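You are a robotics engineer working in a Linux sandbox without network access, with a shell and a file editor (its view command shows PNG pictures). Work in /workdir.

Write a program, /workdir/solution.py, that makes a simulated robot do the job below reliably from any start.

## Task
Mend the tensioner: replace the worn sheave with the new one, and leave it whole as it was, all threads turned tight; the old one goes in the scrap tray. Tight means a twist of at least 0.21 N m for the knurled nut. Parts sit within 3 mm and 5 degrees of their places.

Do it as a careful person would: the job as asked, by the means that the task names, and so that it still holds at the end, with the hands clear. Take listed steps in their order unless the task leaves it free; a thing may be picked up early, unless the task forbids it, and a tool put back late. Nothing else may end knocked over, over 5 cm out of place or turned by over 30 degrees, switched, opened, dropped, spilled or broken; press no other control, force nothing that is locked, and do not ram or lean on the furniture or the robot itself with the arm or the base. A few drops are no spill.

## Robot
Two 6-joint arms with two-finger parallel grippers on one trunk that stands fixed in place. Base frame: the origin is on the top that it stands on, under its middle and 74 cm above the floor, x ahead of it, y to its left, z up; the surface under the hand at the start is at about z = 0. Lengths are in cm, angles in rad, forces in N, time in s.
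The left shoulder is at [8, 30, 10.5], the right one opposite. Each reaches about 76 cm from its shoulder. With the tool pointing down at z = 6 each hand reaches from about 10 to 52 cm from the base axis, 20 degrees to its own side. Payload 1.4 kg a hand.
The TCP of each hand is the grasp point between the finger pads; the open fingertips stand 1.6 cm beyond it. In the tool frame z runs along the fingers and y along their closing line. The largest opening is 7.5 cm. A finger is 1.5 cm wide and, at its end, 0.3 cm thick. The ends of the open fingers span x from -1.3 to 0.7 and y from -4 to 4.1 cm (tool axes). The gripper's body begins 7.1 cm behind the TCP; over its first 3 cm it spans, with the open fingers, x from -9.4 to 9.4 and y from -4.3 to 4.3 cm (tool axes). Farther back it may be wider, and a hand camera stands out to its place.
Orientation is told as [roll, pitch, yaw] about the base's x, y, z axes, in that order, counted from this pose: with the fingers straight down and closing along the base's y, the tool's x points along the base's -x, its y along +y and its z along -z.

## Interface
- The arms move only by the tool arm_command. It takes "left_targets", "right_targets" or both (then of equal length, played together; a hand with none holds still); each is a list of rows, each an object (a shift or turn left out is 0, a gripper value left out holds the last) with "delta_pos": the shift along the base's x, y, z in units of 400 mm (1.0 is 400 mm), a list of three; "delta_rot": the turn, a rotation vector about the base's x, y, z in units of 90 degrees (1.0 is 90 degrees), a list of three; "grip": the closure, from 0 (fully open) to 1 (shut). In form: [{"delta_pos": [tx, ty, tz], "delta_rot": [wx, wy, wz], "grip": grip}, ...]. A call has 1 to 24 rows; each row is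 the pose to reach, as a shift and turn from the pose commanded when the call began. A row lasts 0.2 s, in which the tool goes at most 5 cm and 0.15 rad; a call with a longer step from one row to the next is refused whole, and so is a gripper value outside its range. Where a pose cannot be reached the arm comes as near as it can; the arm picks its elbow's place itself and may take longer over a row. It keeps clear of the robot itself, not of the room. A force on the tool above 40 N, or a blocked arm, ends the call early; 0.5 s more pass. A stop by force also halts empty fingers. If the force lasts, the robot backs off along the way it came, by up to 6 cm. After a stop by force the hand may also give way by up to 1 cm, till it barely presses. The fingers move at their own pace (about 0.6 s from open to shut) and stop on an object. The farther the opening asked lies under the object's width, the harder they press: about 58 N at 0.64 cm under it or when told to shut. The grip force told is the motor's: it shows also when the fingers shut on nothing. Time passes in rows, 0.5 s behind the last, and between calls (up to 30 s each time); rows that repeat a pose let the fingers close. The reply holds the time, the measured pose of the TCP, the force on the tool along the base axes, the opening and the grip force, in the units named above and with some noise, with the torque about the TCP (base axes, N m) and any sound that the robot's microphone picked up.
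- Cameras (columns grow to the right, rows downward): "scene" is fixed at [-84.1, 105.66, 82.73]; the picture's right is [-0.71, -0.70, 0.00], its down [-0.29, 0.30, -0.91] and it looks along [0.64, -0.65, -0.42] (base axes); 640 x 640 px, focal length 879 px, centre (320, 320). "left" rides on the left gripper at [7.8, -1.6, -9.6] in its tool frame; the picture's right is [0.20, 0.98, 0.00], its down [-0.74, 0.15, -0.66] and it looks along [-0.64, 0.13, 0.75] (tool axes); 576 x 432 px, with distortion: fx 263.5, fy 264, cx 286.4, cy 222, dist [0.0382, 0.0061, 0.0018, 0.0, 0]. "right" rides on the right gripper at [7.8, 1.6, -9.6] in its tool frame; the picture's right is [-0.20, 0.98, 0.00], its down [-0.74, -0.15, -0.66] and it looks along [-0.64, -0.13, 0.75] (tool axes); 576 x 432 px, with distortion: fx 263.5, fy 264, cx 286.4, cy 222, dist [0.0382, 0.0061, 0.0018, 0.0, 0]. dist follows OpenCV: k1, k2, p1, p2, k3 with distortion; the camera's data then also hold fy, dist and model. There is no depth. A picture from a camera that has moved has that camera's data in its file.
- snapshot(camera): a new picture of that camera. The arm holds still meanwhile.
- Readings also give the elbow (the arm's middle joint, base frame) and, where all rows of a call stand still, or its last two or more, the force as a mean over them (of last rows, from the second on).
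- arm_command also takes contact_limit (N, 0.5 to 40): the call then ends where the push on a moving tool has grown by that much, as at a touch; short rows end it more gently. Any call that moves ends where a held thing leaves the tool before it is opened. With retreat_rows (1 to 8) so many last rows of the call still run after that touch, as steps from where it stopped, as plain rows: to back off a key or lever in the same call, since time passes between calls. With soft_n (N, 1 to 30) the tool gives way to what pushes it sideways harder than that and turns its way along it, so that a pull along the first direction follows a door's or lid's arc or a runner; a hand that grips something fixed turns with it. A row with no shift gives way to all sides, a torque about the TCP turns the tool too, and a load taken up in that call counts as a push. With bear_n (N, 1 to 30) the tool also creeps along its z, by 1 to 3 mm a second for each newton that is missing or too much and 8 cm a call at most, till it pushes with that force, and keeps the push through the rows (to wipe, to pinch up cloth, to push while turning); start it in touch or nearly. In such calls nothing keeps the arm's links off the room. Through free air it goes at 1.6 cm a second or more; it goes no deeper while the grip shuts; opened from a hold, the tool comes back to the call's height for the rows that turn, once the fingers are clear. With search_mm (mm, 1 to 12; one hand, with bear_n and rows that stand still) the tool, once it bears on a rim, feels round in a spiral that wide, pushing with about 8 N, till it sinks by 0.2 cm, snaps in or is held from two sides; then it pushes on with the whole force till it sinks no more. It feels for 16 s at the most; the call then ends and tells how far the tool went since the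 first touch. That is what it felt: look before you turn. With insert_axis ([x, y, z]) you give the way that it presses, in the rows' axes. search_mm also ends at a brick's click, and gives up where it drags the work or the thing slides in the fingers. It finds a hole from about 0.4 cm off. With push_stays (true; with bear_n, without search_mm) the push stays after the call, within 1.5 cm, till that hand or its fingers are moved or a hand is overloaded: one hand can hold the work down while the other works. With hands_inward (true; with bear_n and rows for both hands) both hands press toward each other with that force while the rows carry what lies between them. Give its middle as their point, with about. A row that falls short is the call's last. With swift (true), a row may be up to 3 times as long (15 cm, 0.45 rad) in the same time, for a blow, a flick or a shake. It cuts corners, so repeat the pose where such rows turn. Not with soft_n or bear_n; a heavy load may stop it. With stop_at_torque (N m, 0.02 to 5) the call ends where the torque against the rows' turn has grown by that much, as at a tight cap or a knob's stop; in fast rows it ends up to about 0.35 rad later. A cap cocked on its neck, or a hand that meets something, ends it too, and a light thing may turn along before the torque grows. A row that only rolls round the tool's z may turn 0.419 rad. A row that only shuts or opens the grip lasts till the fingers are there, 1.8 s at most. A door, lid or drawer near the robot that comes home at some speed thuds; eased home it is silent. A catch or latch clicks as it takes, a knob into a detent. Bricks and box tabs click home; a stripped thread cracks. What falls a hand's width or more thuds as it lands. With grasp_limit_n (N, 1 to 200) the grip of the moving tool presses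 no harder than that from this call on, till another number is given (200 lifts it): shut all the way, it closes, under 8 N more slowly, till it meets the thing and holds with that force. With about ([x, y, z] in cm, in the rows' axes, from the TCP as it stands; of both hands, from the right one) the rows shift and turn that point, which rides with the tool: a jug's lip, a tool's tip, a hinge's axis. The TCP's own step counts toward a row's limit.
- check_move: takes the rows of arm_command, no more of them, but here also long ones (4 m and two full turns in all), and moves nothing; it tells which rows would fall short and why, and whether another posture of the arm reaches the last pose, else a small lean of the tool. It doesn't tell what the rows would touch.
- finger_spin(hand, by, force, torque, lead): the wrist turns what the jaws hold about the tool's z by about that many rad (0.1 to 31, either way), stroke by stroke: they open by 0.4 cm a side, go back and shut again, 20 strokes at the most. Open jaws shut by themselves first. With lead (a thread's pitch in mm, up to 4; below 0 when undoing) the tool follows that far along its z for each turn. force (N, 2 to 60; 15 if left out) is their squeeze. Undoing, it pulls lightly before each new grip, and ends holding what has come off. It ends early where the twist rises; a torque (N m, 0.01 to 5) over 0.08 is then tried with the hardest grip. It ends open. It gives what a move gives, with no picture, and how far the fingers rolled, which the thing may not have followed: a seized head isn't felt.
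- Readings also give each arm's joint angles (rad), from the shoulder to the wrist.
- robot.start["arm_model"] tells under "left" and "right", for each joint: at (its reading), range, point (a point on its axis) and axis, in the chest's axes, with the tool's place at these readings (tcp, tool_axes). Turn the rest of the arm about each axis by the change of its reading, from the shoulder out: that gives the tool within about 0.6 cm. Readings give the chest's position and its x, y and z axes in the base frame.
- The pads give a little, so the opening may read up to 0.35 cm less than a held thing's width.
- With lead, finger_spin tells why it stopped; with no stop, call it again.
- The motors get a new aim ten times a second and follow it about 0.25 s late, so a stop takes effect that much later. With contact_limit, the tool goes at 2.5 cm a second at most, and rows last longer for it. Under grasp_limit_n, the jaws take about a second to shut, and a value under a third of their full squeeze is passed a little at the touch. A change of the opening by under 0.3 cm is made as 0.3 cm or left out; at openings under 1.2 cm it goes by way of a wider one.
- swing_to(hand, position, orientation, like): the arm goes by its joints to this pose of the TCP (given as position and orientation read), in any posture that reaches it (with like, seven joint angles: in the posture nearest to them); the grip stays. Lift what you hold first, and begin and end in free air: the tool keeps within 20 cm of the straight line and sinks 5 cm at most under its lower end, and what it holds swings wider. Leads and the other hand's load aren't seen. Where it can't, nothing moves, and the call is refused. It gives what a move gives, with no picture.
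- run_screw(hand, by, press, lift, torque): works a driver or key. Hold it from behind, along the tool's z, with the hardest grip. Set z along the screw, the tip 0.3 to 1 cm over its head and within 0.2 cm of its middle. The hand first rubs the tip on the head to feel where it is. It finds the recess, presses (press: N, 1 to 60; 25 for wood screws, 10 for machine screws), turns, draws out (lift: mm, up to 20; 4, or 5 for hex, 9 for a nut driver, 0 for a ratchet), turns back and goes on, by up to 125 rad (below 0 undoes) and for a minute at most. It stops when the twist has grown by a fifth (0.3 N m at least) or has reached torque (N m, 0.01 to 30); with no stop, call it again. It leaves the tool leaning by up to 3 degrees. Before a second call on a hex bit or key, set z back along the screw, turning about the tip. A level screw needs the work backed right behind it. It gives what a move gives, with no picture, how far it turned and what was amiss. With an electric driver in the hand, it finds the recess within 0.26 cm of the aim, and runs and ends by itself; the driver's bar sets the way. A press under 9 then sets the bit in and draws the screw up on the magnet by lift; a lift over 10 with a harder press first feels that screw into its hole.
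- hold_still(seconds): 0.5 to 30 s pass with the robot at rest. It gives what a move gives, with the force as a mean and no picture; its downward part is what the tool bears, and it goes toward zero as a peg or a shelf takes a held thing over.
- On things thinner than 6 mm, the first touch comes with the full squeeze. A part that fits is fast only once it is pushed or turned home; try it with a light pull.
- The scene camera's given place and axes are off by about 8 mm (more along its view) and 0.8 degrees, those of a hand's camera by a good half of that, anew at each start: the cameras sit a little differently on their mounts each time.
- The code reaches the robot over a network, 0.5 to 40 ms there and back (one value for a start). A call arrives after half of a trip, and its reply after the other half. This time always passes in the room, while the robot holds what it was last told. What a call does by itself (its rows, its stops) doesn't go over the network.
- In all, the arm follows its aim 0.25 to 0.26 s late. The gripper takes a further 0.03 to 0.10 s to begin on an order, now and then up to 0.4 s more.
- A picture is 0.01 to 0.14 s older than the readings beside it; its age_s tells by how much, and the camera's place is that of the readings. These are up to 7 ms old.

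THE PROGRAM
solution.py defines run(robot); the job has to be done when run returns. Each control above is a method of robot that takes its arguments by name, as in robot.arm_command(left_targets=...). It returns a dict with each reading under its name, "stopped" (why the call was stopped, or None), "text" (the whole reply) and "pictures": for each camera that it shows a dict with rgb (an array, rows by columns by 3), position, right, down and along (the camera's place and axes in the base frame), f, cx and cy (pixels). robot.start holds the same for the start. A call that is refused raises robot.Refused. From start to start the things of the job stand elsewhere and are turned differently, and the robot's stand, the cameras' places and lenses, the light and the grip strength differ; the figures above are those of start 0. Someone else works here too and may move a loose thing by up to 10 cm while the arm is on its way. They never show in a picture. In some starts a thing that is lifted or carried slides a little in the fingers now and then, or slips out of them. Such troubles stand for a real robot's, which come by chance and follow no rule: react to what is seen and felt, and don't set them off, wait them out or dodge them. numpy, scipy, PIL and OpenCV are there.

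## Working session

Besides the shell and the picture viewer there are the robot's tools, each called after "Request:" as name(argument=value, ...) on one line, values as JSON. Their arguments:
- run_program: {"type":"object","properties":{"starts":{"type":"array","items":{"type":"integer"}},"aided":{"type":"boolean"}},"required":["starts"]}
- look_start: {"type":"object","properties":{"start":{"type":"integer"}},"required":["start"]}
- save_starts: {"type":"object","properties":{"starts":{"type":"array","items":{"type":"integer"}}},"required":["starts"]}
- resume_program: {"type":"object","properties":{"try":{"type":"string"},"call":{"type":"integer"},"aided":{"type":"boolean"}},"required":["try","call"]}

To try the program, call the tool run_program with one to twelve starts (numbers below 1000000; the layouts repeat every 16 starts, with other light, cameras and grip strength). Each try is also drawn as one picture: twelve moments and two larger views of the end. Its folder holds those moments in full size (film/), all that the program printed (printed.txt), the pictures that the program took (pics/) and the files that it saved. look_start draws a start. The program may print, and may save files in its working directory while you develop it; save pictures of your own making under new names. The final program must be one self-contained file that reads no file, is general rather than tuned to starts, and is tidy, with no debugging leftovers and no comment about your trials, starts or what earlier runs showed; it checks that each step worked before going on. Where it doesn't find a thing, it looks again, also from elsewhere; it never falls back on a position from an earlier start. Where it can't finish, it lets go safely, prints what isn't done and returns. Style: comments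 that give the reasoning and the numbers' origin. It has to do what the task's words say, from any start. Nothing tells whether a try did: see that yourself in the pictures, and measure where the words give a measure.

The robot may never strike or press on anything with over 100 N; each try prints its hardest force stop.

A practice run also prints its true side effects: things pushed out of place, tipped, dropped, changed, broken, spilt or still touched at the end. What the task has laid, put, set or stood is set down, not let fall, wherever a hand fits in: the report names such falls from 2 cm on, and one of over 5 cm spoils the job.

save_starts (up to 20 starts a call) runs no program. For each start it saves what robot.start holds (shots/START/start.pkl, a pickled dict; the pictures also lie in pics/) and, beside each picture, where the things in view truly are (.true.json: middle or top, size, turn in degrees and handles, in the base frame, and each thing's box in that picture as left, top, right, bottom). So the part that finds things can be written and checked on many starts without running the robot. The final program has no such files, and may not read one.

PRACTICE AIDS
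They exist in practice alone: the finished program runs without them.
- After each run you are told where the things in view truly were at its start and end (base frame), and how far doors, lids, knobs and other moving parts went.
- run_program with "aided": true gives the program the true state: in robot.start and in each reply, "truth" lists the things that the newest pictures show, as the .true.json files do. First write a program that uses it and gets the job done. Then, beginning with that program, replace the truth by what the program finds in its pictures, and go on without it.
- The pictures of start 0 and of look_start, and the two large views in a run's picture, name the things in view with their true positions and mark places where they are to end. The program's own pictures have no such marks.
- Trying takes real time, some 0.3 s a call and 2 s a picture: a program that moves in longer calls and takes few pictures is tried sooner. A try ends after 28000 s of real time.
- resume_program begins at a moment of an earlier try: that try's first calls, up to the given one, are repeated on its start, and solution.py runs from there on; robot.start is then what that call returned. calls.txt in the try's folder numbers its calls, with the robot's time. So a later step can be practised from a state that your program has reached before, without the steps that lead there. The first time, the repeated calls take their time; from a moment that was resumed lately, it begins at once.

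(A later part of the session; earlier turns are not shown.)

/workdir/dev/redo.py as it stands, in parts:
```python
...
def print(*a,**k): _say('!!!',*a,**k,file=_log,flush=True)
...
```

Request:
run_program(starts=[60000,60001,60002,60003,60004,60005,60006,60007,60008,60009,60010,60011])

```text
start 60000: the program ran to its end; ended at 1016 s after 729 calls; force stops 0; side effects: none; picture: runs/045_start60000/film.png
truly, at the start (base frame, cm): sheave middle [25.5, 10.5, 3.0], turned -90.0 degrees; sheave middle [25.5, -0.5, 3.0], turned -90.0 degrees; sheave middle [25.5, 10.5, 6.3], turned -90.0 degrees; shaft spacer middle [25.5, 10.5, 8.0], turned -90.0 degrees; sheave middle [23.2, 32.9, 1.2], turned 83.0 degrees; shaft spacer middle [25.5, -0.5, 8.0], turned -90.0 degrees; tie bar middle [25.5, 5.0, 9.0], turned -90.0 degrees; knurled nut middle [25.5, 10.5, 10.2], turned -90.0 degrees; knurled nut middle [25.5, -0.5, 10.2], turned -90.0 degrees; worn sheave middle [25.5, -0.5, 6.3], turned -90.0 degrees; scrap top [21.2, -21.8, 0.4], turned -73.0 degrees; scrap tray middle [21.2, -21.8, 1.6], turned -73.0 degrees; repair clipboard middle [58.0, -43.0, 0.6], turned -99.0 degrees; tensioner leaflet middle [53.3, 1.0, 13.3], turned -78.0 degrees; sheave grease tin middle [63.0, 50.0, 3.8], turned -131.0 degrees
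truly, at the end (base frame, cm): sheave middle [25.5, 10.5, 3.0], turned -90.0 degrees; sheave middle [25.5, -0.5, 3.0], turned -90.0 degrees; sheave middle [25.5, 10.5, 6.3], turned -90.0 degrees; shaft spacer middle [25.5, 10.5, 8.0], turned -90.0 degrees; sheave middle [25.5, -0.5, 6.3], turned -40.0 degrees; shaft spacer middle [25.5, -0.5, 8.0], turned -95.0 degrees; tie bar middle [25.4, 5.1, 9.0], turned -90.0 degrees; knurled nut middle [25.5, 10.5, 10.2], turned -180.0 degrees; knurled nut middle [25.5, -0.5, 10.2], turned -170.0 degrees; worn sheave middle [21.2, -21.8, 1.6], turned -59.0 degrees; scrap top [21.2, -21.8, 0.4], turned -73.0 degrees; scrap tray middle [21.2, -21.8, 1.6], turned -73.0 degrees; repair clipboard middle [58.0, -43.0, 0.6], turned -99.0 degrees; sheave grease tin middle [63.0, 50.0, 3.8], turned -131.0 degrees
Trying again: the scrap tray is not where it was.
Trying again: the left arm stopped: stopped in row 10 (left hand): the held thing left the tool; the commanded pose is now the measured one.

start 60001: the program ran to its end; ended at 1006 s after 720 calls; force stops 0; side effects: none; picture: runs/045_start60001/film.png
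truly, at the start (base frame, cm): sheave middle [30.5, 0.5, 3.0], turned -90.0 degrees; sheave middle [30.5, -10.5, 3.0], turned -90.0 degrees; sheave middle [30.5, 0.5, 6.3], turned -90.0 degrees; sheave middle [31.9, 20.1, 1.2], turned 78.0 degrees; tie bar middle [30.5, -5.0, 9.0], turned -90.0 degrees; knurled nut middle [30.5, 0.5, 10.2], turned -90.0 degrees; knurled nut middle [30.5, -10.5, 10.2], turned -90.0 degrees; worn sheave middle [30.5, -10.5, 6.3], turned -90.0 degrees; scrap top [23.9, -25.7, 0.4], turned -91.0 degrees; scrap tray middle [23.9, -25.7, 1.6], turned -91.0 degrees; tensioner leaflet middle [56.4, -6.4, 13.3], turned -74.0 degrees; sheave grease tin middle [68.0, 40.0, 3.8], turned -131.0 degrees; repair clipboard middle [63.0, -53.0, 0.6], turned -99.0 degrees
truly, at the end (base frame, cm): sheave middle [30.5, 0.5, 3.0], turned -90.0 degrees; sheave middle [30.5, -10.5, 3.0], turned -90.0 degrees; sheave middle [30.5, 0.5, 6.3], turned -90.0 degrees; shaft spacer middle [30.5, 0.5, 8.0], turned -90.0 degrees; sheave middle [30.5, -10.5, 6.3], turned 51.0 degrees; tie bar middle [30.5, -4.9, 9.0], turned -90.0 degrees; knurled nut middle [30.5, 0.5, 10.2], turned 138.0 degrees; knurled nut middle [30.5, -10.5, 10.2], turned 165.0 degrees; worn sheave middle [23.9, -25.7, 1.6], turned -117.0 degrees; scrap top [23.9, -25.7, 0.4], turned -91.0 degrees; scrap tray middle [23.9, -25.7, 1.6], turned -91.0 degrees; repair clipboard middle [63.0, -53.0, 0.6], turned -99.0 degrees
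Trying again: the left arm stopped: stopped in row 6 (left hand): the held thing left the tool; the commanded pose is now the measured one.

start 60002: the program ran to its end; ended at 967 s after 703 calls; force stops 0; side effects: none; picture: runs/045_start60002/film.png
truly, at the start (base frame, cm): sheave middle [30.5, 0.5, 3.0], turned -90.0 degrees; sheave middle [30.5, -10.5, 3.0], turned -90.0 degrees; sheave middle [30.5, 0.5, 6.3], turned -90.0 degrees; sheave middle [9.3, 12.9, 1.2], turned -123.0 degrees; tie bar middle [30.5, -5.0, 9.0], turned -90.0 degrees; knurled nut middle [30.5, 0.5, 10.2], turned -90.0 degrees; knurled nut middle [30.5, -10.5, 10.2], turned -90.0 degrees; worn sheave middle [30.5, -10.5, 6.3], turned -90.0 degrees; scrap top [22.5, -33.6, 0.4], turned -107.0 degrees; scrap tray middle [22.5, -33.6, 1.6], turned -107.0 degrees; sheave grease tin middle [68.0, 40.0, 3.8], turned -131.0 degrees; tensioner leaflet middle [63.3, 7.9, 13.3], turned -90.0 degrees; repair clipboard middle [63.0, -53.0, 0.6], turned -99.0 degrees
truly, at the end (base frame, cm): sheave middle [30.5, 0.5, 3.0], turned -90.0 degrees; sheave middle [30.5, -10.5, 3.0], turned -90.0 degrees; sheave middle [30.5, 0.5, 6.3], turned -90.0 degrees; shaft spacer middle [30.5, 0.5, 8.0], turned -90.0 degrees; sheave middle [30.5, -10.5, 6.3], turned 159.0 degrees; shaft spacer middle [30.5, -10.5, 8.0], turned -88.0 degrees; tie bar middle [30.5, -5.0, 9.0], turned -89.0 degrees; knurled nut middle [30.5, 0.5, 10.2], turned 170.0 degrees; knurled nut middle [30.5, -10.5, 10.2], turned 169.0 degrees; worn sheave middle [22.6, -33.4, 1.6], turned -82.0 degrees; scrap top [22.5, -33.6, 0.4], turned -107.0 degrees; scrap tray middle [22.5, -33.6, 1.6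], turned -107.0 degrees; repair clipboard middle [63.0, -53.0, 0.6], turned -99.0 degrees

start 60003: the program ran to its end; ended at 939 s after 668 calls; force stops 0; side effects: none; picture: runs/045_start60003/film.png
truly, at the start (base frame, cm): sheave middle [25.5, -4.5, 3.0], turned -90.0 degrees; sheave middle [25.5, -15.5, 3.0], turned -90.0 degrees; sheave middle [25.5, -4.5, 6.3], turned -90.0 degrees; sheave middle [14.2, 18.3, 1.2], turned -4.0 degrees; tie bar middle [25.5, -10.0, 9.0], turned -90.0 degrees; knurled nut middle [25.5, -4.5, 10.2], turned -90.0 degrees; knurled nut middle [25.5, -15.5, 10.2], turned -90.0 degrees; worn sheave middle [25.5, -15.5, 6.3], turned -90.0 degrees; scrap top [37.9, -32.0, 0.4], turned -93.0 degrees; scrap tray middle [37.9, -32.0, 1.6], turned -93.0 degrees; sheave grease tin middle [63.0, 35.0, 3.8], turned -131.0 degrees; tensioner leaflet middle [59.6, -7.3, 13.3], turned -90.0 degrees; repair clipboard middle [58.0, -58.0, 0.6], turned -99.0 degrees
truly, at the end (base frame, cm): sheave middle [25.5, -4.5, 3.0], turned -90.0 degrees; sheave middle [25.5, -15.5, 3.0], turned -90.0 degrees; shaft spacer middle [25.5, -15.5, 4.7], turned -90.0 degrees; sheave middle [25.5, -4.5, 6.3], turned -90.0 degrees; shaft spacer middle [25.5, -4.5, 8.0], turned -90.0 degrees; sheave middle [25.5, -15.5, 6.3], turned -48.0 degrees; shaft spacer middle [25.5, -15.5, 8.0], turned -89.0 degrees; tie bar middle [25.4, -10.0, 9.0], turned -90.0 degrees; knurled nut middle [25.5, -4.5, 10.2], turned -179.0 degrees; knurled nut middle [25.5, -15.5, 10.2], turned 165.0 degrees; worn sheave middle [38.3, -32.0, 1.6], turned -129.0 degrees; scrap top [37.9, -32.0, 0.4], turned -93.0 degrees; scrap tray middle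 [37.9, -32.0, 1.6], turned -93.0 degrees; repair clipboard middle [58.0, -58.0, 0.6], turned -99.0 degrees

start 60004: the program ran to its end; ended at 909 s after 649 calls; force stops 0; side effects: none; picture: runs/045_start60004/film.png
truly, at the start (base frame, cm): sheave middle [25.5, 0.5, 3.0], turned -90.0 degrees; sheave middle [25.5, -10.5, 3.0], turned -90.0 degrees; sheave middle [25.5, 0.5, 6.3], turned -90.0 degrees; shaft spacer middle [25.5, 0.5, 8.0], turned -90.0 degrees; sheave middle [9.0, 14.1, 1.2], turned -131.0 degrees; shaft spacer middle [25.5, -10.5, 8.0], turned -90.0 degrees; tie bar middle [25.5, -5.0, 9.0], turned -90.0 degrees; knurled nut middle [25.5, 0.5, 10.2], turned -90.0 degrees; knurled nut middle [25.5, -10.5, 10.2], turned -90.0 degrees; worn sheave middle [25.5, -10.5, 6.3], turned -90.0 degrees; scrap top [25.1, -28.5, 0.4], turned -88.0 degrees; scrap tray middle [25.1, -28.5, 1.6], turned -88.0 degrees; tensioner leaflet middle [49.1, 8.7, 13.3], turned -86.0 degrees; repair clipboard middle [58.0, -53.0, 0.6], turned -99.0 degrees; sheave grease tin middle [63.0, 40.0, 3.8], turned -131.0 degrees
truly, at the end (base frame, cm): sheave middle [25.5, 0.5, 3.0], turned -90.0 degrees; sheave middle [25.5, -10.5, 3.0], turned -90.0 degrees; sheave middle [25.5, 0.5, 6.3], turned -90.0 degrees; shaft spacer middle [25.5, 0.5, 8.0], turned -90.0 degrees; sheave middle [25.5, -10.5, 6.3], turned 171.0 degrees; shaft spacer middle [25.5, -10.5, 8.0], turned -90.0 degrees; tie bar middle [25.5, -5.1, 9.0], turned -90.0 degrees; knurled nut middle [25.5, 0.5, 10.2], turned 163.0 degrees; knurled nut middle [25.5, -10.5, 10.2], turned 176.0 degrees; worn sheave middle [25.4, -28.5, 1.6], turned -129.0 degrees;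 scrap top [25.1, -28.5, 0.4], turned -88.0 degrees; scrap tray middle [25.1, -28.5, 1.6], turned -88.0 degrees; tensioner leaflet middle [49.1, 8.7, 13.3], turned -86.0 degrees; repair clipboard middle [58.0, -53.0, 0.6], turned -99.0 degrees
Trying again: the tie bar is not where it was.

start 60005: the program ran to its end; ended at 961 s after 686 calls; force stops 0; side effects: none; picture: runs/045_start60005/film.png
truly, at the start (base frame, cm): sheave middle [30.5, 10.5, 3.0], turned -90.0 degrees; sheave middle [30.5, -0.5, 3.0], turned -90.0 degrees; sheave middle [30.5, 10.5, 6.3], turned -90.0 degrees; shaft spacer middle [30.5, 10.5, 8.0], turned -90.0 degrees; sheave middle [25.7, 25.6, 1.2], turned 142.0 degrees; shaft spacer middle [30.5, -0.5, 8.0], turned -90.0 degrees; tie bar middle [30.5, 5.0, 9.0], turned -90.0 degrees; knurled nut middle [30.5, 10.5, 10.2], turned -90.0 degrees; knurled nut middle [30.5, -0.5, 10.2], turned -90.0 degrees; worn sheave middle [30.5, -0.5, 6.3], turned -90.0 degrees; scrap top [23.2, -23.8, 0.4], turned -76.0 degrees; scrap tray middle [23.2, -23.8, 1.6], turned -76.0 degrees; tensioner leaflet middle [54.4, 2.7, 13.3], turned -108.0 degrees; repair clipboard middle [63.0, -43.0, 0.6], turned -99.0 degrees; sheave grease tin middle [68.0, 50.0, 3.8], turned -131.0 degrees
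truly, at the end (base frame, cm): sheave middle [30.5, 10.5, 3.0], turned -90.0 degrees; sheave middle [30.5, -0.5, 3.0], turned -90.0 degrees; sheave middle [30.5, 10.5, 6.3], turned -90.0 degrees; shaft spacer middle [30.5, 10.5, 8.0], turned -90.0 degrees; sheave middle [30.5, -0.5, 6.3], turned 48.0 degrees; shaft spacer middle [30.5, -0.5, 8.0], turned -90.0 degrees; tie bar middle [30.5, 5.1, 9.0], turned -90.0 degrees; knurled nut middle [30.5, 10.5, 10.2], turned -178.0 degrees; knurled nut middle [30.5, -0.5, 10.2], turned -138.0 degrees; worn sheave middle [23.2, -23.8, 1.6], turned -128.0 degrees; scrap tray middle [23.2, -23.8, 1.6], turned -76.0 degrees; sheave grease tin middle [68.0, 50.0, 3.8], turned -131.0 degrees; repair clipboard middle [63.0, -43.0, 0.6], turned -99.0 degrees

start 60006: the program ran to its end; ended at 611 s after 449 calls; force stops 0; side effects: none; picture: runs/045_start60006/film.png
truly, at the start (base frame, cm): sheave middle [30.5, -4.5, 3.0], turned -90.0 degrees; sheave middle [30.5, -15.5, 3.0], turned -90.0 degrees; sheave middle [30.5, -4.5, 6.3], turned -90.0 degrees; shaft spacer middle [30.5, -4.5, 8.0], turned -90.0 degrees; sheave middle [17.6, 12.3, 1.2], turned 13.0 degrees; shaft spacer middle [30.5, -15.5, 8.0], turned -90.0 degrees; tie bar middle [30.5, -10.0, 9.0], turned -90.0 degrees; knurled nut middle [30.5, -4.5, 10.2], turned -90.0 degrees; knurled nut middle [30.5, -15.5, 10.2], turned -90.0 degrees; worn sheave middle [30.5, -15.5, 6.3], turned -90.0 degrees; scrap top [23.8, -36.6, 0.4], turned -70.0 degrees; scrap tray middle [23.8, -36.6, 1.6], turned -70.0 degrees; tensioner leaflet middle [52.8, -9.0, 13.3], turned -86.0 degrees; sheave grease tin middle [68.0, 35.0, 3.8],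 turned -131.0 degrees; repair clipboard middle [63.0, -58.0, 0.6], turned -99.0 degrees
truly, at the end (base frame, cm): sheave middle [30.5, -4.5, 3.0], turned -90.0 degrees; sheave middle [30.5, -15.5, 3.0], turned -90.0 degrees; sheave middle [30.5, -4.5, 6.3], turned -90.0 degrees; shaft spacer middle [30.5, -4.5, 8.0], turned -90.0 degrees; sheave middle [30.5, -15.5, 6.3], turned -35.0 degrees; shaft spacer middle [30.5, -15.5, 8.0], turned -89.0 degrees; tie bar middle [30.4, -10.0, 9.0], turned -90.0 degrees; knurled nut middle [9.3, -0.6, 0.7], turned -151.0 degrees; knurled nut middle [18.0, -8.1, 0.7], turned 34.0 degrees; worn sheave middle [23.8, -36.6, 1.6], turned -140.0 degrees; scrap top [23.8, -36.6, 0.4], turned -70.0 degrees; scrap tray middle [23.8, -36.6, 1.6], turned -70.0 degrees; sheave grease tin middle [68.0, 35.0, 3.8], turned -131.0 degrees; tensioner leaflet middle [52.8, -9.0, 13.3], turned -86.0 degrees
Trying again: the left nut is not where it was.
Trying again: no hand can get at the left nut.
Trying again: no hand can get at the left nut.
Trying again: no hand can get at the left nut.
Trying again: no hand can get at the left nut.
Trying again: no hand can get at the left nut.
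Trying again: no hand can get at the left nut.
Trying again: no hand can get at the left nut.
Trying again: no hand can get at the left nut.
Trying again: no hand can get at the left nut.
Trying again: no hand can get at the left nut.
Trying again: no hand can get at the left nut.
Trying again: no hand can get at the left nut.
Trying again: no hand can get at the left nut.
Trying again: no hand can get at the left nut.
Trying again: no hand can get at the left nut.
Given up: it did not work to put the left nut on the tensioner. Not done: put the left nut on the tensioner; put the right nut on the tensioner.

start 60007: the program ran to its end; ended at 931 s after 671 calls; force stops 0; side effects: none; picture: runs/045_start60007/film.png
truly, at the start (base frame, cm): sheave middle [30.5, 15.5, 3.0], turned -90.0 degrees; sheave middle [30.5, 4.5, 3.0], turned -90.0 degrees; sheave middle [30.5, 15.5, 6.3], turned -90.0 degrees; shaft spacer middle [30.5, 15.5, 8.0], turned -90.0 degrees; sheave middle [28.9, 33.1, 1.2], turned 111.0 degrees; shaft spacer middle [30.5, 4.5, 8.0], turned -90.0 degrees; tie bar middle [30.5, 10.0, 9.0], turned -90.0 degrees; knurled nut middle [30.5, 15.5, 10.2], turned -90.0 degrees; knurled nut middle [30.5, 4.5, 10.2], turned -90.0 degrees; worn sheave middle [30.5, 4.5, 6.3], turned -90.0 degrees; tensioner leaflet middle [53.6, 21.3, 13.3], turned -100.0 degrees; scrap tray middle [27.6, -11.7, 1.6], turned -102.0 degrees; repair clipboard middle [63.0, -38.0, 0.6], turned -99.0 degrees; sheave grease tin middle [68.0, 55.0, 3.8], turned -131.0 degrees
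truly, at the end (base frame, cm): sheave middle [30.5, 15.5, 3.0], turned -90.0 degrees; sheave middle [30.5, 4.5, 3.0], turned -90.0 degrees; sheave middle [30.5, 15.5, 6.3], turned -90.0 degrees; shaft spacer middle [30.5, 15.5, 8.0], turned -90.0 degrees; sheave middle [30.5, 4.5, 6.3], turned 59.0 degrees; shaft spacer middle [30.5, 4.5, 8.0], turned -90.0 degrees; tie bar middle [30.4, 10.1, 9.0], turned -90.0 degrees; knurled nut middle [30.5, 15.5, 10.2], turned -34.0 degrees; knurled nut middle [30.5, 4.5, 10.2], turned 176.0 degrees; worn sheave middle [27.8, -11.7, 1.6], turned -106.0 degrees; scrap top [27.6, -11.7, 0.4], turned -102.0 degrees; scrap tray middle [27.6, -11.7, 1.6], turned -102.0 degrees; tensioner leaflet middle [53.6, 21.3, 13.3], turned -100.0 degrees; repair clipboard middle [63.0, -38.0, 0.6], turned -99.0 degrees

start 60008: the program ran to its end; ended at 965 s after 661 calls; force stops 0; side effects: none; picture: runs/045_start60008/film.png
truly, at the start (base frame, cm): sheave middle [30.5, -4.5, 3.0], turned -90.0 degrees; sheave middle [30.5, -15.5, 3.0], turned -90.0 degrees; sheave middle [30.5, -4.5, 6.3], turned -90.0 degrees; sheave middle [13.3, 10.5, 1.2], turned -22.0 degrees; tie bar middle [30.5, -10.0, 9.0], turned -90.0 degrees; knurled nut middle [30.5, -4.5, 10.2], turned -90.0 degrees; knurled nut middle [30.5, -15.5, 10.2], turned -90.0 degrees; worn sheave middle [30.5, -15.5, 6.3], turned -90.0 degrees; scrap top [22.8, -36.3, 0.4], turned -81.0 degrees; scrap tray middle [22.8, -36.3, 1.6], turned -81.0 degrees; tensioner leaflet middle [60.0, -14.9, 13.3], turned -102.0 degrees; sheave grease tin middle [68.0, 35.0, 3.8], turned -131.0 degrees; repair clipboard middle [63.0, -58.0, 0.6], turned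 -99.0 degrees
truly, at the end (base frame, cm): sheave middle [30.5, -15.5, 3.0], turned -90.0 degrees; sheave middle [30.5, -15.5, 6.3], turned -81.0 degrees; tie bar middle [30.5, -10.0, 9.0], turned -90.0 degrees; knurled nut middle [30.5, -15.5, 10.2], turned 160.0 degrees; worn sheave middle [22.9, -36.4, 1.6], turned -63.0 degrees; scrap top [22.8, -36.3, 0.4], turned -81.0 degrees; scrap tray middle [22.8, -36.3, 1.6], turned -81.0 degrees; tensioner leaflet middle [60.0, -14.9, 13.3], turned -102.0 degrees
Trying again: the right arm stopped: stopped in row 14 (right hand): the held thing left the tool; the commanded pose is now the measured one.

start 60009: the program ran to its end; ended at 988 s after 704 calls; force stops 0; side effects: none; picture: runs/045_start60009/film.png
truly, at the start (base frame, cm): sheave middle [30.5, 5.5, 3.0], turned -90.0 degrees; sheave middle [30.5, -5.5, 3.0], turned -90.0 degrees; sheave middle [30.5, 5.5, 6.3], turned -90.0 degrees; shaft spacer middle [30.5, 5.5, 8.0], turned -90.0 degrees; sheave middle [27.8, 22.6, 1.2], turned -116.0 degrees; shaft spacer middle [30.5, -5.5, 8.0], turned -90.0 degrees; tie bar middle [30.5, 0.0, 9.0], turned -90.0 degrees; knurled nut middle [30.5, 5.5, 10.2], turned -90.0 degrees; knurled nut middle [30.5, -5.5, 10.2], turned -90.0 degrees; worn sheave middle [30.5, -5.5, 6.3], turned -90.0 degrees; tensioner leaflet middle [52.3, 9.9, 13.3], turned -89.0 degrees; scrap tray middle [20.1, -23.0, 1.6], turned -84.0 degrees; repair clipboard middle [63.0, -48.0, 0.6], turned -99.0 degrees; sheave grease tin middle [68.0, 45.0, 3.8], turned -131.0 degrees
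truly, at the end (base frame, cm): sheave middle [30.5, 5.5, 3.0], turned -90.0 degrees; sheave middle [30.5, -5.5, 3.0], turned -90.0 degrees; sheave middle [30.5, 5.5, 6.3], turned -90.0 degrees; shaft spacer middle [30.5, 5.5, 8.0], turned -90.0 degrees; sheave middle [30.5, -5.5, 6.3], turned -155.0 degrees; shaft spacer middle [30.5, -5.5, 8.0], turned -92.0 degrees; tie bar middle [30.5, 0.1, 9.0], turned -90.0 degrees; knurled nut middle [30.5, 5.5, 10.2], turned -179.0 degrees; knurled nut middle [30.5, -5.5, 10.2], turned 177.0 degrees; worn sheave middle [19.8, -22.8, 1.6], turned -45.0 degrees; scrap tray middle [20.1, -23.0, 1.6], turned -84.0 degrees; tensioner leaflet middle [52.3, 9.9, 13.3], turned -89.0 degrees; repair clipboard middle [63.0, -48.0, 0.6], turned -99.0 degrees
Trying again: the scrap tray is not where it was.

start 60010: the program ran to its end; ended at 945 s after 661 calls; force stops 0; side effects: none; picture: runs/045_start60010/film.png
truly, at the start (base frame, cm): sheave middle [30.5, 5.5, 3.0], turned -90.0 degrees; sheave middle [30.5, -5.5, 3.0], turned -90.0 degrees; sheave middle [30.5, 5.5, 6.3], turned -90.0 degrees; shaft spacer middle [30.5, 5.5, 8.0], turned -90.0 degrees; sheave middle [34.1, 23.8, 1.2], turned -172.0 degrees; shaft spacer middle [30.5, -5.5, 8.0], turned -90.0 degrees; tie bar middle [30.5, 0.0, 9.0], turned -90.0 degrees; knurled nut middle [30.5, 5.5, 10.2], turned -90.0 degrees; knurled nut middle [30.5, -5.5, 10.2], turned -90.0 degrees; worn sheave middle [30.5, -5.5, 6.3], turned -90.0 degrees; scrap top [28.1, -22.9, 0.4], turned -77.0 degrees; scrap tray middle [28.1, -22.9, 1.6], turned -77.0 degrees; tensioner leaflet middle [56.3, -9.9, 13.3], turned -74.0 degrees; repair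 clipboard middle [63.0, -48.0, 0.6], turned -99.0 degrees; sheave grease tin middle [68.0, 45.0, 3.8], turned -131.0 degrees
truly, at the end (base frame, cm): sheave middle [30.5, 5.5, 3.0], turned -90.0 degrees; sheave middle [30.5, -5.5, 3.0], turned -90.0 degrees; sheave middle [30.5, 5.5, 6.3], turned -90.0 degrees; shaft spacer middle [30.5, 5.5, 8.0], turned -90.0 degrees; sheave middle [30.5, -5.5, 6.3], turned 146.0 degrees; shaft spacer middle [30.5, -5.5, 8.0], turned -89.0 degrees; tie bar middle [30.5, 0.0, 9.0], turned -89.0 degrees; knurled nut middle [30.5, 5.5, 10.2], turned 161.0 degrees; knurled nut middle [30.5, -5.5, 10.2], turned 177.0 degrees; worn sheave middle [28.0, -22.9, 1.6], turned -119.0 degrees; scrap top [28.1, -22.9, 0.4], turned -77.0 degrees; scrap tray middle [28.1, -22.9, 1.6], turned -77.0 degrees; tensioner leaflet middle [56.3, -9.9, 13.3], turned -74.0 degrees; repair clipboard middle [63.0, -48.0, 0.6], turned -99.0 degrees

start 60011: the program ran to its end; ended at 941 s after 667 calls; force stops 0; side effects: none; picture: runs/045_start60011/film.png
truly, at the start (base frame, cm): sheave middle [30.5, 10.5, 3.0], turned -90.0 degrees; sheave middle [30.5, -0.5, 3.0], turned -90.0 degrees; sheave middle [30.5, 10.5, 6.3], turned -90.0 degrees; sheave middle [33.4, 31.2, 1.2], turned 11.0 degrees; tie bar middle [30.5, 5.0, 9.0], turned -90.0 degrees; knurled nut middle [30.5, 10.5, 10.2], turned -90.0 degrees; knurled nut middle [30.5, -0.5, 10.2], turned -90.0 degrees; worn sheave middle [30.5, -0.5, 6.3], turned -90.0 degrees; scrap tray middle [24.9, -21.8, 1.6], turned -67.0 degrees; repair clipboard middle [63.0, -43.0, 0.6], turned -99.0 degrees; tensioner leaflet middle [52.5, -1.4, 13.3], turned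 -107.0 degrees; sheave grease tin middle [68.0, 50.0, 3.8], turned -131.0 degrees
truly, at the end (base frame, cm): sheave middle [30.5, 10.5, 3.0], turned -90.0 degrees; sheave middle [30.5, -0.5, 3.0], turned -90.0 degrees; sheave middle [30.5, 10.5, 6.3], turned -90.0 degrees; shaft spacer middle [30.5, 10.5, 8.0], turned -90.0 degrees; sheave middle [30.5, -0.5, 6.3], turned -42.0 degrees; shaft spacer middle [30.5, -0.5, 8.0], turned -91.0 degrees; tie bar middle [30.5, 4.9, 9.0], turned -90.0 degrees; knurled nut middle [30.5, 10.5, 10.2], turned -177.0 degrees; knurled nut middle [30.5, -0.5, 10.2], turned 180.0 degrees; worn sheave middle [25.0, -21.8, 1.6], turned -119.0 degrees; scrap tray middle [24.9, -21.8, 1.6], turned -67.0 degrees; repair clipboard middle [63.0, -43.0, 0.6], turned -99.0 degrees; sheave grease tin middle [68.0, 50.0, 3.8], turned -131.0 degrees
```

View /workdir/runs/045_start60006/film.png

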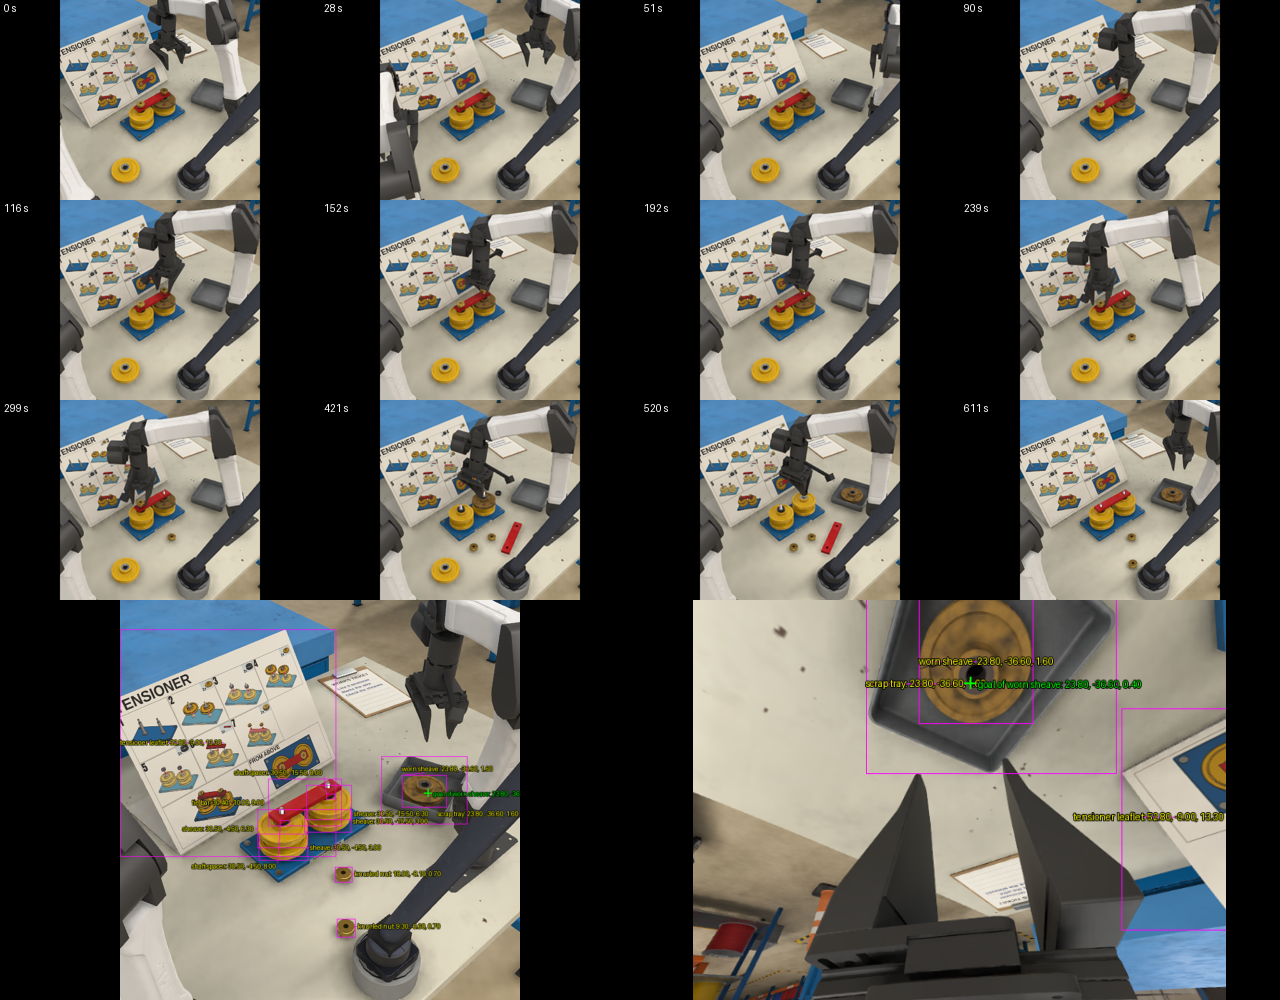

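```bash
cd /workdir; ls runs/045_start60006 runs/045_start60006/film; ls runs/045_start60006/pics | tail -8; cat dev/off.py; tail -30 runs/045_start60006/calls.txt | cut -c1-200; grep -n -i "mast\|refus" -r dev/*.py | grep -v solution_v | head -20
```

```text
runs/045_start60006:
calls.txt
film
film.png
pics
printed.txt
solution.py

runs/045_start60006/film:
00_0s.png
01_28s.png
02_51s.png
03_90s.png
04_116s.png
05_152s.png
06_192s.png
07_239s.png
08_299s.png
09_421s.png
10_520s.png
11_611s.png
483_right.json
483_right.png
487_right.json
487_right.png
490_right.json
490_right.png
493_right.json
493_right.png
import pickle,glob,sys,os,json
_cwd=os.getcwd(); os.chdir('/tmp')
exec(''.join(open('/workdir/'+f).read() for f in ['src/a_geometry.py','dev/dbg.py','src/b_vision.py','src/c_shapes.py','src/d_arm.py','src/e_bench.py','src/f_job.py']))
os.chdir(_cwd); print=_say
@lru_cache(None)
def shots(run): return sorted((f[:-4] for f in glob.glob(run+'/pics/*.png') if not os.path.basename(f).startswith('000')),key=lambda f:int(os.path.basename(f).split('_')[0]))
def picture(run,shot):
    b=shots(run)[shot]; d=json.load(open(b+'.json')); d['rgb']=cv2.imread(b+'.png')[:,:,::-1]; return d
def looks(run):
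    out=[]
    with open(run+'/looks.pkl','rb') as f:
        while True:
            try: out.append(pickle.load(f))
            except EOFError: return out
def view_of(run,L): return View(picture(run,L['shot']))
def bodies_of(L,key='pose'):
    return [Body(globals()[t['kind']].solid,t[key],t['held'],t['spread'],t['mounted'] or t['spread'] is not None) for t in L['things']]+[Body(s,np.eye(4),True,used=False) for s in hand_solids(round(L['opening'],1))]
class FakeArm:
    def __init__(s,run,L):
        s.view=view_of(run,L); s.pose=L['pose']; s.mount=L['mount']; s.opening=L['opening']; s.held=None; s.name=L['arm']
    def hand_bodies(s): return Arm.hand_bodies(s)
def scene(run,L):
    b=Bench(); b.things=[]
    for t in L['things']:
        T=Thing(t['name'],globals()[t['kind']]); T.pose=t['before']; T.mounted=t['mounted']; T.fallen=t['fallen']; b.things.append(T)
        if t['name']=='plate': b.plate=T
    for t in L['missing']:
        T=Thing(t['name'],globals()[t['kind']]); T.last=t['last']; T.fallen=t['fallen']; b.things.append(T)
    return b,FakeArm(run,L)
def named(b,n): return next(t for t in b.things if t.name==n)
420 555.5 s arm_command
421 555.6 s snapshot
422 556.7 s arm_command
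423 557.6 s arm_command
424 557.6 s snapshot
425 558.7 s arm_command
426 559.6 s arm_command
427 560.6 s arm_command
428 561.5 s arm_command
429 561.5 s snapshot
430 562.8 s arm_command
431 563.5 s arm_command
432 564.2 s arm_command
433 565.0 s arm_command
434 565.7 s arm_command
435 566.4 s arm_command
436 566.5 s snapshot
437 568.7 s arm_command
438 568.8 s snapshot
439 569.6 s arm_command
440 570.6 s arm_command
441 572.3 s arm_command
442 572.3 s snapshot
443 574.6 s arm_command
444 576.2 s arm_command
445 576.2 s snapshot
446 578.4 s arm_command
447 578.5 s snapshot
448 606.5 s arm_command
449 610.6 s arm_command
dev/main.py:22:            r=chk(Ts); out.append((Ts,r['text'],('mast',yy,z,8,s)))
```

View /workdir/runs/045_start60006/film/11_611s.png

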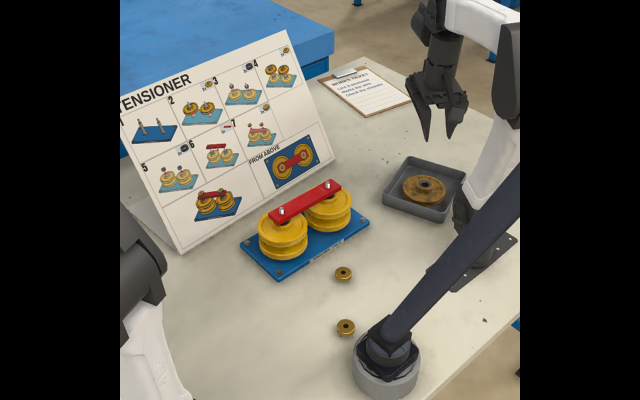

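View /workdir/start0/pics/000_scene.png

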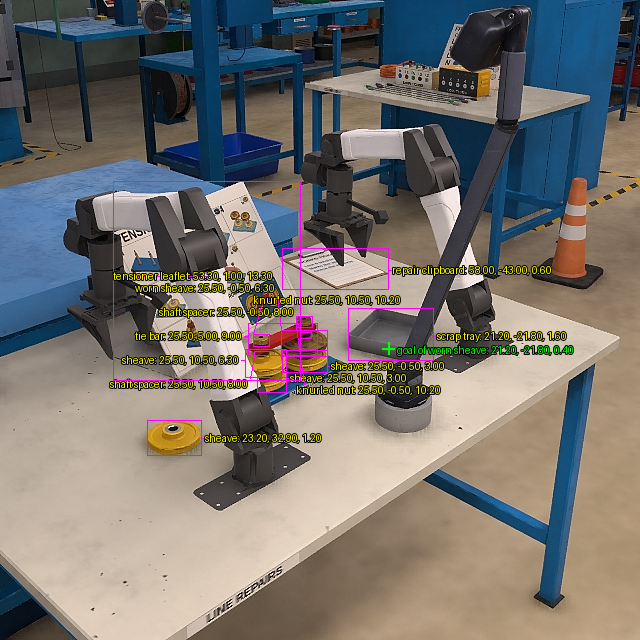

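```bash
cd /workdir; cat dev/main.py; ls runs | grep -v start4 | grep -v start5 | grep -v start6 | tr '\n' ' '; cat dev/mkx.sh dev/mk.sh; cat dev/dbg.py
```

```text
def run(robot):
    x=X(robot); a=x.arms['right']; out=[]
    def chk(Ts):
        rows=[]
        for T in Ts:
            g=gap(a.aim,T); rows.append({'delta_pos':(g[:3]/40).tolist(),'delta_rot':(g[3:]/(np.pi/2)).tolist()})
        return robot.check_move(right_targets=rows)
    first=True
    a.swing(a.facing([30,-24,14],8*DEG))
    for hd in(0,45):
      u=np.array([np.cos(hd*DEG),np.sin(hd*DEG)])
      for z in(1.6,3,8,16):
        for t in(0,8,16):
            for s in(0,45,90,-90):
                Ts=[hand(a,np.r_[a.foot+u*r,z],(hd+s)*DEG,t) for r in range(28,5,-1)]
                r=chk(Ts); out.append((Ts,r['text'],('base',hd,z,t,s)))
                if first: print(r); first=False
    for z in(1.6,8,16):
        for s in(0,45,-45,90,-90):
          for yy in(-8,0,8):
            Ts=[hand(a,[xx,yy,z],a.heading([xx,yy])+s*DEG,8) for xx in range(26,3,-1)]
            r=chk(Ts); out.append((Ts,r['text'],('mast',yy,z,8,s)))
    pickle.dump(out,open('chk.pkl','wb'))
002_start0 003_start0 008_start0 009_start0 010_start0 010_start3 011_start0 012_start0 013_start0 014_start0 015_start0 016_start0 017_start0 018_start0 019_start0 020_start0 021_start0 022_start0 023_start0 024_start1 024_start10 024_start11 024_start12 024_start2 024_start3 024_start7 024_start8 024_start9 025_start0 026_start0 027_start0 028_start0 029_start0 030_start2 030_start7 030_start8 031_start17 031_start18 031_start19 031_start20 031_start21 031_start23 032_start123459 032_start1606 032_start2409 032_start3210 032_start7215 032_start8000 032_start8808 032_start99991 033_start3210 034_start123459 034_start1606 034_start30000 034_start30017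 034_start30034 034_start30051 034_start30068 034_start30085 034_start30102 034_start30119 034_start30136 034_start30153 040_start1606 040_start2409 040_start30051 040_start30085 040_start30102 040_start3210 040_start99991 #!/bin/sh
# usage: mkx.sh experiment.py  (defines exp(robot))
cd /workdir
cat src/a_geometry.py dev/dbg.py src/b_vision.py src/c_shapes.py src/d_arm.py src/e_bench.py src/f_job.py $1 > solution.py
cat >> solution.py <<EOT

def run(robot):
    try: exp(Spy(robot))
    except Exception: print(traceback.format_exc())
EOT
python -c "compile(open('solution.py').read(),'s','exec')"
#!/bin/sh
# usage: mk.sh [checkpoint [steps]]
cd /workdir
cat src/a_geometry.py dev/dbg.py src/b_vision.py src/c_shapes.py src/d_arm.py src/e_bench.py src/f_job.py > solution.py
cat >> solution.py <<EOT

_run=run
def run(robot):
    robot=Spy(robot)
    try:
        if not '$1': return _run(robot)
        job, steps = DBG.resume(robot, '$1')
        job.steps(steps${2:+[:$2]}); job.withdraw()
    except Exception:
        print(traceback.format_exc())
    finally:
        _p('END real',round(time.time()-DBG.t0),'cpu',round(time.process_time()))
EOT
python -c "compile(open('solution.py').read(),'s','exec')"
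import pickle, os, time, sys, traceback
np.set_printoptions(suppress=True, linewidth=220, precision=2)
_say=print
_log=open('log.txt','a')
def print(*a,**k): _say(*a,**k); _say('!!!',*a,**k,file=_log,flush=True)
def _p(*a,**k): _say(*a,**k,file=_log,flush=True)
class DBG:
    n=0; last=None; base=0; reply=None; t0=time.time()
    @staticmethod
    def fit(view,edges,off,found,seen): DBG.last=(view,edges,off,found,seen)
    @staticmethod
    def draw(tag='',sc=1.5,path=None):
        view,e,off,found,seen=DBG.last
        im=cv2.resize(np.clip(view.rgb*view.white,0,255).astype(np.uint8)[:,:,::-1],None,fx=sc,fy=sc,interpolation=cv2.INTER_CUBIC)
        for u,s,n,o,g in zip(e.uv,seen,e.normal,off,found):
            p=s-n*o
            q=tuple(np.round(((p+.5)*sc-.5)*16).astype(int))
            cv2.circle(im,q,16,((0,255,0) if abs(o)<1.2 else (255,255,0)) if g else (255,0,255),-1,cv2.LINE_AA,4)
        if path: cv2.imwrite(path,im); return
        os.makedirs('fit',exist_ok=True)
        cv2.imwrite(f'fit/{DBG.n:03d}_{tag}.jpg',im,[cv2.IMWRITE_JPEG_QUALITY,80]); DBG.n+=1
    @staticmethod
    def call(arm): return DBG.base+getattr(arm.robot,'_n',0)
    @staticmethod
    def extra(r): return [l for l in r['text'].split('\n') if not (l.startswith(('t:','left_','right_','chest')) or 'joints allow' in l)]
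    @staticmethod
    def sent(arm,r,T,options):
        x=gap(T,arm.read); P=arm.pose
        _p(f"   [{DBG.call(arm)}] t={r['t']} {arm.name[0]} pos",P[:3,3],'spin',round(np.degrees(arm.spin(P))),'lag',x[:3],np.degrees(x[3:]).round(1),'F',np.array(r[arm.name+'_ft_force']),'w',arm.opening,r[arm.name+'_finger_force'],options or '',r['stopped'] or '',DBG.extra(r) or '')
    @staticmethod
    def look(arm,pose,left,bodies,free):
        s=gap(arm.pose,pose); DBG.draw(arm.name[0]+str(DBG.call(arm)))
        fixed=[b for t,b in bodies.items() if t.mounted]
        K={id(v):k for k,v in globals().items() if isinstance(v,Kind)}
        with open('looks.pkl','ab') as f: pickle.dump(dict(n=DBG.n-1,shot=DBG.shots-1,call=DBG.call(arm),arm=arm.name,pose=pose,prior=arm.pose,doubt=arm.doubt,read=arm.read,joints=arm.joints,mount=arm.mount,opening=arm.opening,truth=DBG.reply.get('truth'),missing=[dict(name=t.name,kind=K[id(t.kind)],last=t.last,fallen=t.fallen) for t in DBG.things() if t.pose is None],
            things=[dict(name=t.name,kind=K[id(t.kind)],before=t.pose,pose=b.pose,held=b.carried,mounted=t.mounted,fallen=t.fallen,spread=b.spread,matched=b.matched,expected=b.expected) for t,b in bodies.items()]),f)
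        _p(f'  look {DBG.n-1} [{DBG.call(arm)}] {arm.name[0]} pos',pose[:3,3],'surprise',s[:3],np.degrees(s[3:]).round(1),'sd',np.sqrt(np.diag(left))[:3].max().round(2),f'{sum(b.matched for b in fixed)}/{sum(b.expected for b in fixed)}',
           *[f'| {t.name} {b.matched}/{b.expected} {(pose@b.pose if b.carried else b.pose)[:3,3]}'+(f' ax {np.degrees((pose@b.pose)[:2,2]).round(1)} in {b.pose[:3,3]}' if b.carried else '')+(f' tilt {np.degrees(tilt_of(b.pose)):.0f}' if t.fallen else '')+('' if t.kind.round else f' yaw {np.degrees(yaw_of(pose@b.pose if b.carried else b.pose)):.1f}') for t,b in bodies.items() if b.spread is not None and not t.mounted and b.expected or t in free])
    @staticmethod
    def spot(arm,thing,pose,body):
        if body.matched>0.4*body.expected+2: _p(f'  spot',thing.name,pose[:3,3],'->',body.pose[:3,3],f'yaw {np.degrees(yaw_of(body.pose)):.0f} tilt {np.degrees(tilt_of(body.pose)):.0f} {body.matched}/{body.expected}')
    @staticmethod
    def note(*a): _p('      ',*a)
    @staticmethod
    def step(job,steps):
        n=DBG.call(job.arms[0])-1
        _p('STEP',steps[0][0].name,steps[0][1],'call',n,'real',round(time.time()-DBG.t0),'cpu',round(time.process_time()))
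        th=job.bench.things; K={id(v):k for k,v in globals().items() if isinstance(v,Kind)}
        d=dict(call=n,W=job.bench.plate.pose,bare=job.bench.bare,things=[{**t.__dict__,'kind':K[id(t.kind)]} for t in th],steps=[(th.index(t),p) for t,p in steps],
               arms=[{k:v for k,v in a.__dict__.items() if k not in('robot','view','held')} for a in job.arms])
        pickle.dump(d,open(f'ck_{n}.pkl','wb'))
    @staticmethod
    def resume(robot,path):
        d=pickle.load(open('/workdir/runs/'+path,'rb')); job=Job.__new__(Job); job.arms=[]; DBG.base=d['call']
        for v in d['arms']:
            a=Arm.__new__(Arm); a.__dict__.update(v); a.robot=robot; a.held=None; job.arms.append(a)
        b=job.bench=Bench(); b.assemble(d['W']); b.bare=d['bare']
        for t,v in zip(b.things,d['things']): t.__dict__.update({**v,'kind':globals()[v['kind']]})
        P={p:p for p in(PARK,SCRAP,SEAT)}
        return job,[(b.things[i],P[p]) for i,p in d['steps']]
import gc
DBG.things=lambda: DBG.bench.things
class Spy:
    def __init__(s,r): s._r=r
    def __getattr__(s,k): return getattr(s._r,k)
    def snapshot(s,**k):
        r=DBG.reply=s._r.snapshot(**k); DBG.shots=getattr(DBG,'shots',0)+1
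        old=getattr(DBG,'truth',{}); DBG.truth=old; new=[]
        for t in r.get('truth') or []:
            if 'centre' in t:
                key=(t['name'],tuple(t['centre']),t['tilt'])
                if key not in old: old[key]=1; new.append(f"{t['name']} {t['centre']} y{t['yaw']} t{t['tilt']}")
        if new: _p('      truth:','; '.join(new))
        return r
```

```bash
cd /workdir; ls runs/*/chk.pkl; python - <<'E'
import pickle,glob,re
import numpy as np
f=glob.glob('/workdir/runs/*/chk.pkl')[0]
out=pickle.load(open(f,'rb'))
n=0
for Ts,text,key in out:
    if key[0]=='mast':
        if n<3: print(text[:900]); print()
        n+=1
        m=re.findall(r'[Rr]ows? (\d+)',text)
        print(key, Ts[int(m[0])-1][:3,3] if m else None, text[:110].replace('\n',' '))
E
```

```text
runs/021_start0/chk.pkl
right hand would fall short: row 19, 20, 21, 22, 23 (row 19: the arm would meet the robot's body; short by 0.8 cm and 0.035 rad; no clear posture reaches the last pose from here; it does with the tool turned by [0.401, -0.332, -0.052] rad about the base axes)

('mast', -8, 1.6, 8, 0) [ 8.  -8.   1.6] right hand would fall short: row 19, 20, 21, 22, 23 (row 19: the arm would meet the robot's body; short by 0.8
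right hand would fall short: row 17, 18, 19, 20, 21, 22, 23 (row 17: the arm would meet the robot's body; short by 0.9 cm and 0.035 rad; no clear posture reaches the last pose from here)

('mast', 0, 1.6, 8, 0) [10.   0.   1.6] right hand would fall short: row 17, 18, 19, 20, 21, 22, 23 (row 17: the arm would meet the robot's body; shor
right hand would fall short: row 23 (row 23: the arm would meet the robot's body; short by 1.2 cm and 0.035 rad; no clear posture reaches the last pose from here; it does with the tool turned by [-0.262, -0.017, 0.0] rad about the base axes)

('mast', 8, 1.6, 8, 0) [4.  8.  1.6] right hand would fall short: row 23 (row 23: the arm would meet the robot's body; short by 1.2 cm and 0.035 ra
('mast', -8, 1.6, 8, 45) [ 8.  -8.   1.6] right hand would fall short: row 19, 20, 21, 22, 23 (row 19: the arm would meet the robot's body; short by 0.9
('mast', 0, 1.6, 8, 45) [11.   0.   1.6] right hand would fall short: row 16, 17, 18, 19, 20, 21, 22, 23 (row 16: the arm would meet the robot's body; 
('mast', 8, 1.6, 8, 45) [6.  8.  1.6] right hand would fall short: row 21, 22, 23 (row 21: the arm would meet the robot's body; short by 1.2 cm and 
('mast', -8, 1.6, 8, -45) [ 6.  -8.   1.6] right hand would fall short: row 21, 22, 23 (row 21: the arm would meet the robot's body; short by 1.1 cm and 
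('mast', 0, 1.6, 8, -45) [8.  0.  1.6] right hand would fall short: row 19, 20, 21, 22, 23 (row 19: the arm would meet the robot's body; short by 0.5
('mast', 8, 1.6, 8, -45) [10.   8.   1.6] right hand would fall short: row 17, 18, 19, 20, 21, 22, 23 (row 17: the arm would meet the robot's body; shor
('mast', -8, 1.6, 8, 90) [10.  -8.   1.6] right hand would fall short: row 17, 18, 19, 20, 21, 22, 23 (row 17: the arm would meet the robot's body; shor
('mast', 0, 1.6, 8, 90) [11.   0.   1.6] right hand would fall short: row 16, 17, 18, 19, 20, 21, 22, 23 (row 16: the arm would meet the robot's body; 
('mast', 8, 1.6, 8, 90) [10.   8.   1.6] right hand would fall short: row 17, 18, 19, 20, 21, 22, 23 (row 17: the arm would meet the robot's body; shor
('mast', -8, 1.6, 8, -90) [ 5.  -8.   1.6] right hand would fall short: row 22, 23 (row 22: the arm would meet the robot's body; short by 0.9 cm and 0.03
('mast', 0, 1.6, 8, -90) [10.   0.   1.6] right hand would fall short: row 17, 18, 19, 20, 21, 22, 23 (row 17: the arm would meet the robot's body; shor
('mast', 8, 1.6, 8, -90) [5.  8.  1.6] right hand would fall short: row 22, 23 (row 22: the arm would meet the robot's body; short by 0.8 cm and 0.01
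('mast', -8, 8, 8, 0) [ 6. -8.  8.] right hand would fall short: row 21, 22, 23 (row 21: the arm would meet the robot's body; short by 0.5 cm and 
('mast', 0, 8, 8, 0) [7. 0. 8.] right hand would fall short: row 20, 21, 22, 23 (row 20: the arm would meet the robot's body; short by 1.0 cm 
('mast', 8, 8, 8, 0) None every row is in reach
('mast', -8, 8, 8, 45) None every row is in reach
('mast', 0, 8, 8, 45) [8. 0. 8.] right hand would fall short: row 19, 20, 21, 22, 23 (row 19: the arm would meet the robot's body; short by 1.2
('mast', 8, 8, 8, 45) None every row is in reach
('mast', -8, 8, 8, -45) None every row is in reach
('mast', 0, 8, 8, -45) [5. 0. 8.] right hand would fall short: row 22, 23 (row 22: the arm would meet the robot's body; short by 1.0 cm and 0.03
('mast', 8, 8, 8, -45) [8. 8. 8.] right hand would fall short: row 19, 20, 21, 22, 23 (row 19: the arm would meet the robot's body; short by 0.5
('mast', -8, 8, 8, 90) [ 7. -8.  8.] right hand would fall short: row 20, 21, 22, 23 (row 20: the arm would meet the robot's body; short by 0.9 cm 
('mast', 0, 8, 8, 90) [8. 0. 8.] right hand would fall short: row 19, 20, 21, 22, 23 (row 19: the arm would meet the robot's body; short by 0.7
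('mast', 8, 8, 8, 90) [6. 8. 8.] right hand would fall short: row 21, 22, 23 (row 21: the arm would meet the robot's body; short by 1.2 cm and 
('mast', -8, 8, 8, -90) None every row is in reach
('mast', 0, 8, 8, -90) [8. 0. 8.] right hand would fall short: row 19, 20, 21, 22, 23 (row 19: the arm would meet the robot's body; short by 0.7
('mast', 8, 8, 8, -90) None every row is in reach
('mast', -8, 16, 8, 0) [ 4. -8. 16.] right hand would fall short: row 23 (row 23: the arm would meet the robot's body; short by 0.4 cm and 0.017 ra
('mast', 0, 16, 8, 0) [ 4.  0. 16.] right hand would fall short: row 23 (row 23: the arm would meet the robot's body; short by 0.5 cm and 0.017 ra
('mast', 8, 16, 8, 0) [26.  8. 16.] right hand would fall short: row 1, 2, 3, 4, 5 (row 1: joint 4 at its end (1 is at the shoulder); short by 2.5
('mast', -8, 16, 8, 45) None every row is in reach
('mast', 0, 16, 8, 45) [ 6.  0. 16.] right hand would fall short: row 21, 22, 23 (row 21: the arm would meet the robot's body; short by 1.0 cm and 
('mast', 8, 16, 8, 45) [26.  8. 16.] right hand would fall short: row 1, 2, 3, 4, 5, 6, 7, 8 (row 1: joint 4 at its end (1 is at the shoulder); sho
('mast', -8, 16, 8, -45) None every row is in reach
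('mast', 0, 16, 8, -45) None every row is in reach
('mast', 8, 16, 8, -45) [26.  8. 16.] right hand would fall short: row 1, 2, 3, 4, 5, 6, 7, 8, 22, 23 (row 1: joint 4 at its end (1 is at the should
('mast', -8, 16, 8, 90) None every row is in reach
('mast', 0, 16, 8, 90) [ 5.  0. 16.] right hand would fall short: row 22, 23 (row 22: the arm would meet the robot's body; short by 0.7 cm and 0.01
('mast', 8, 16, 8, 90) [26.  8. 16.] right hand would fall short: row 1, 2, 3, 4, 5, 6, 7, 8, 9, 10, 11, 12, 13, 14, 15, 16, 17, 18, 19, 20, 21, 22
('mast', -8, 16, 8, -90) None every row is in reach
('mast', 0, 16, 8, -90) [ 6.  0. 16.] right hand would fall short: row 21, 22, 23 (row 21: the arm would meet the robot's body; short by 1.2 cm and 
('mast', 8, 16, 8, -90) [26.  8. 16.] right hand would fall short: row 1, 2, 3, 4, 5, 6, 7, 8, 9, 10, 11, 12, 13, 14, 15, 16, 17, 18, 19, 20, 21, 22
```

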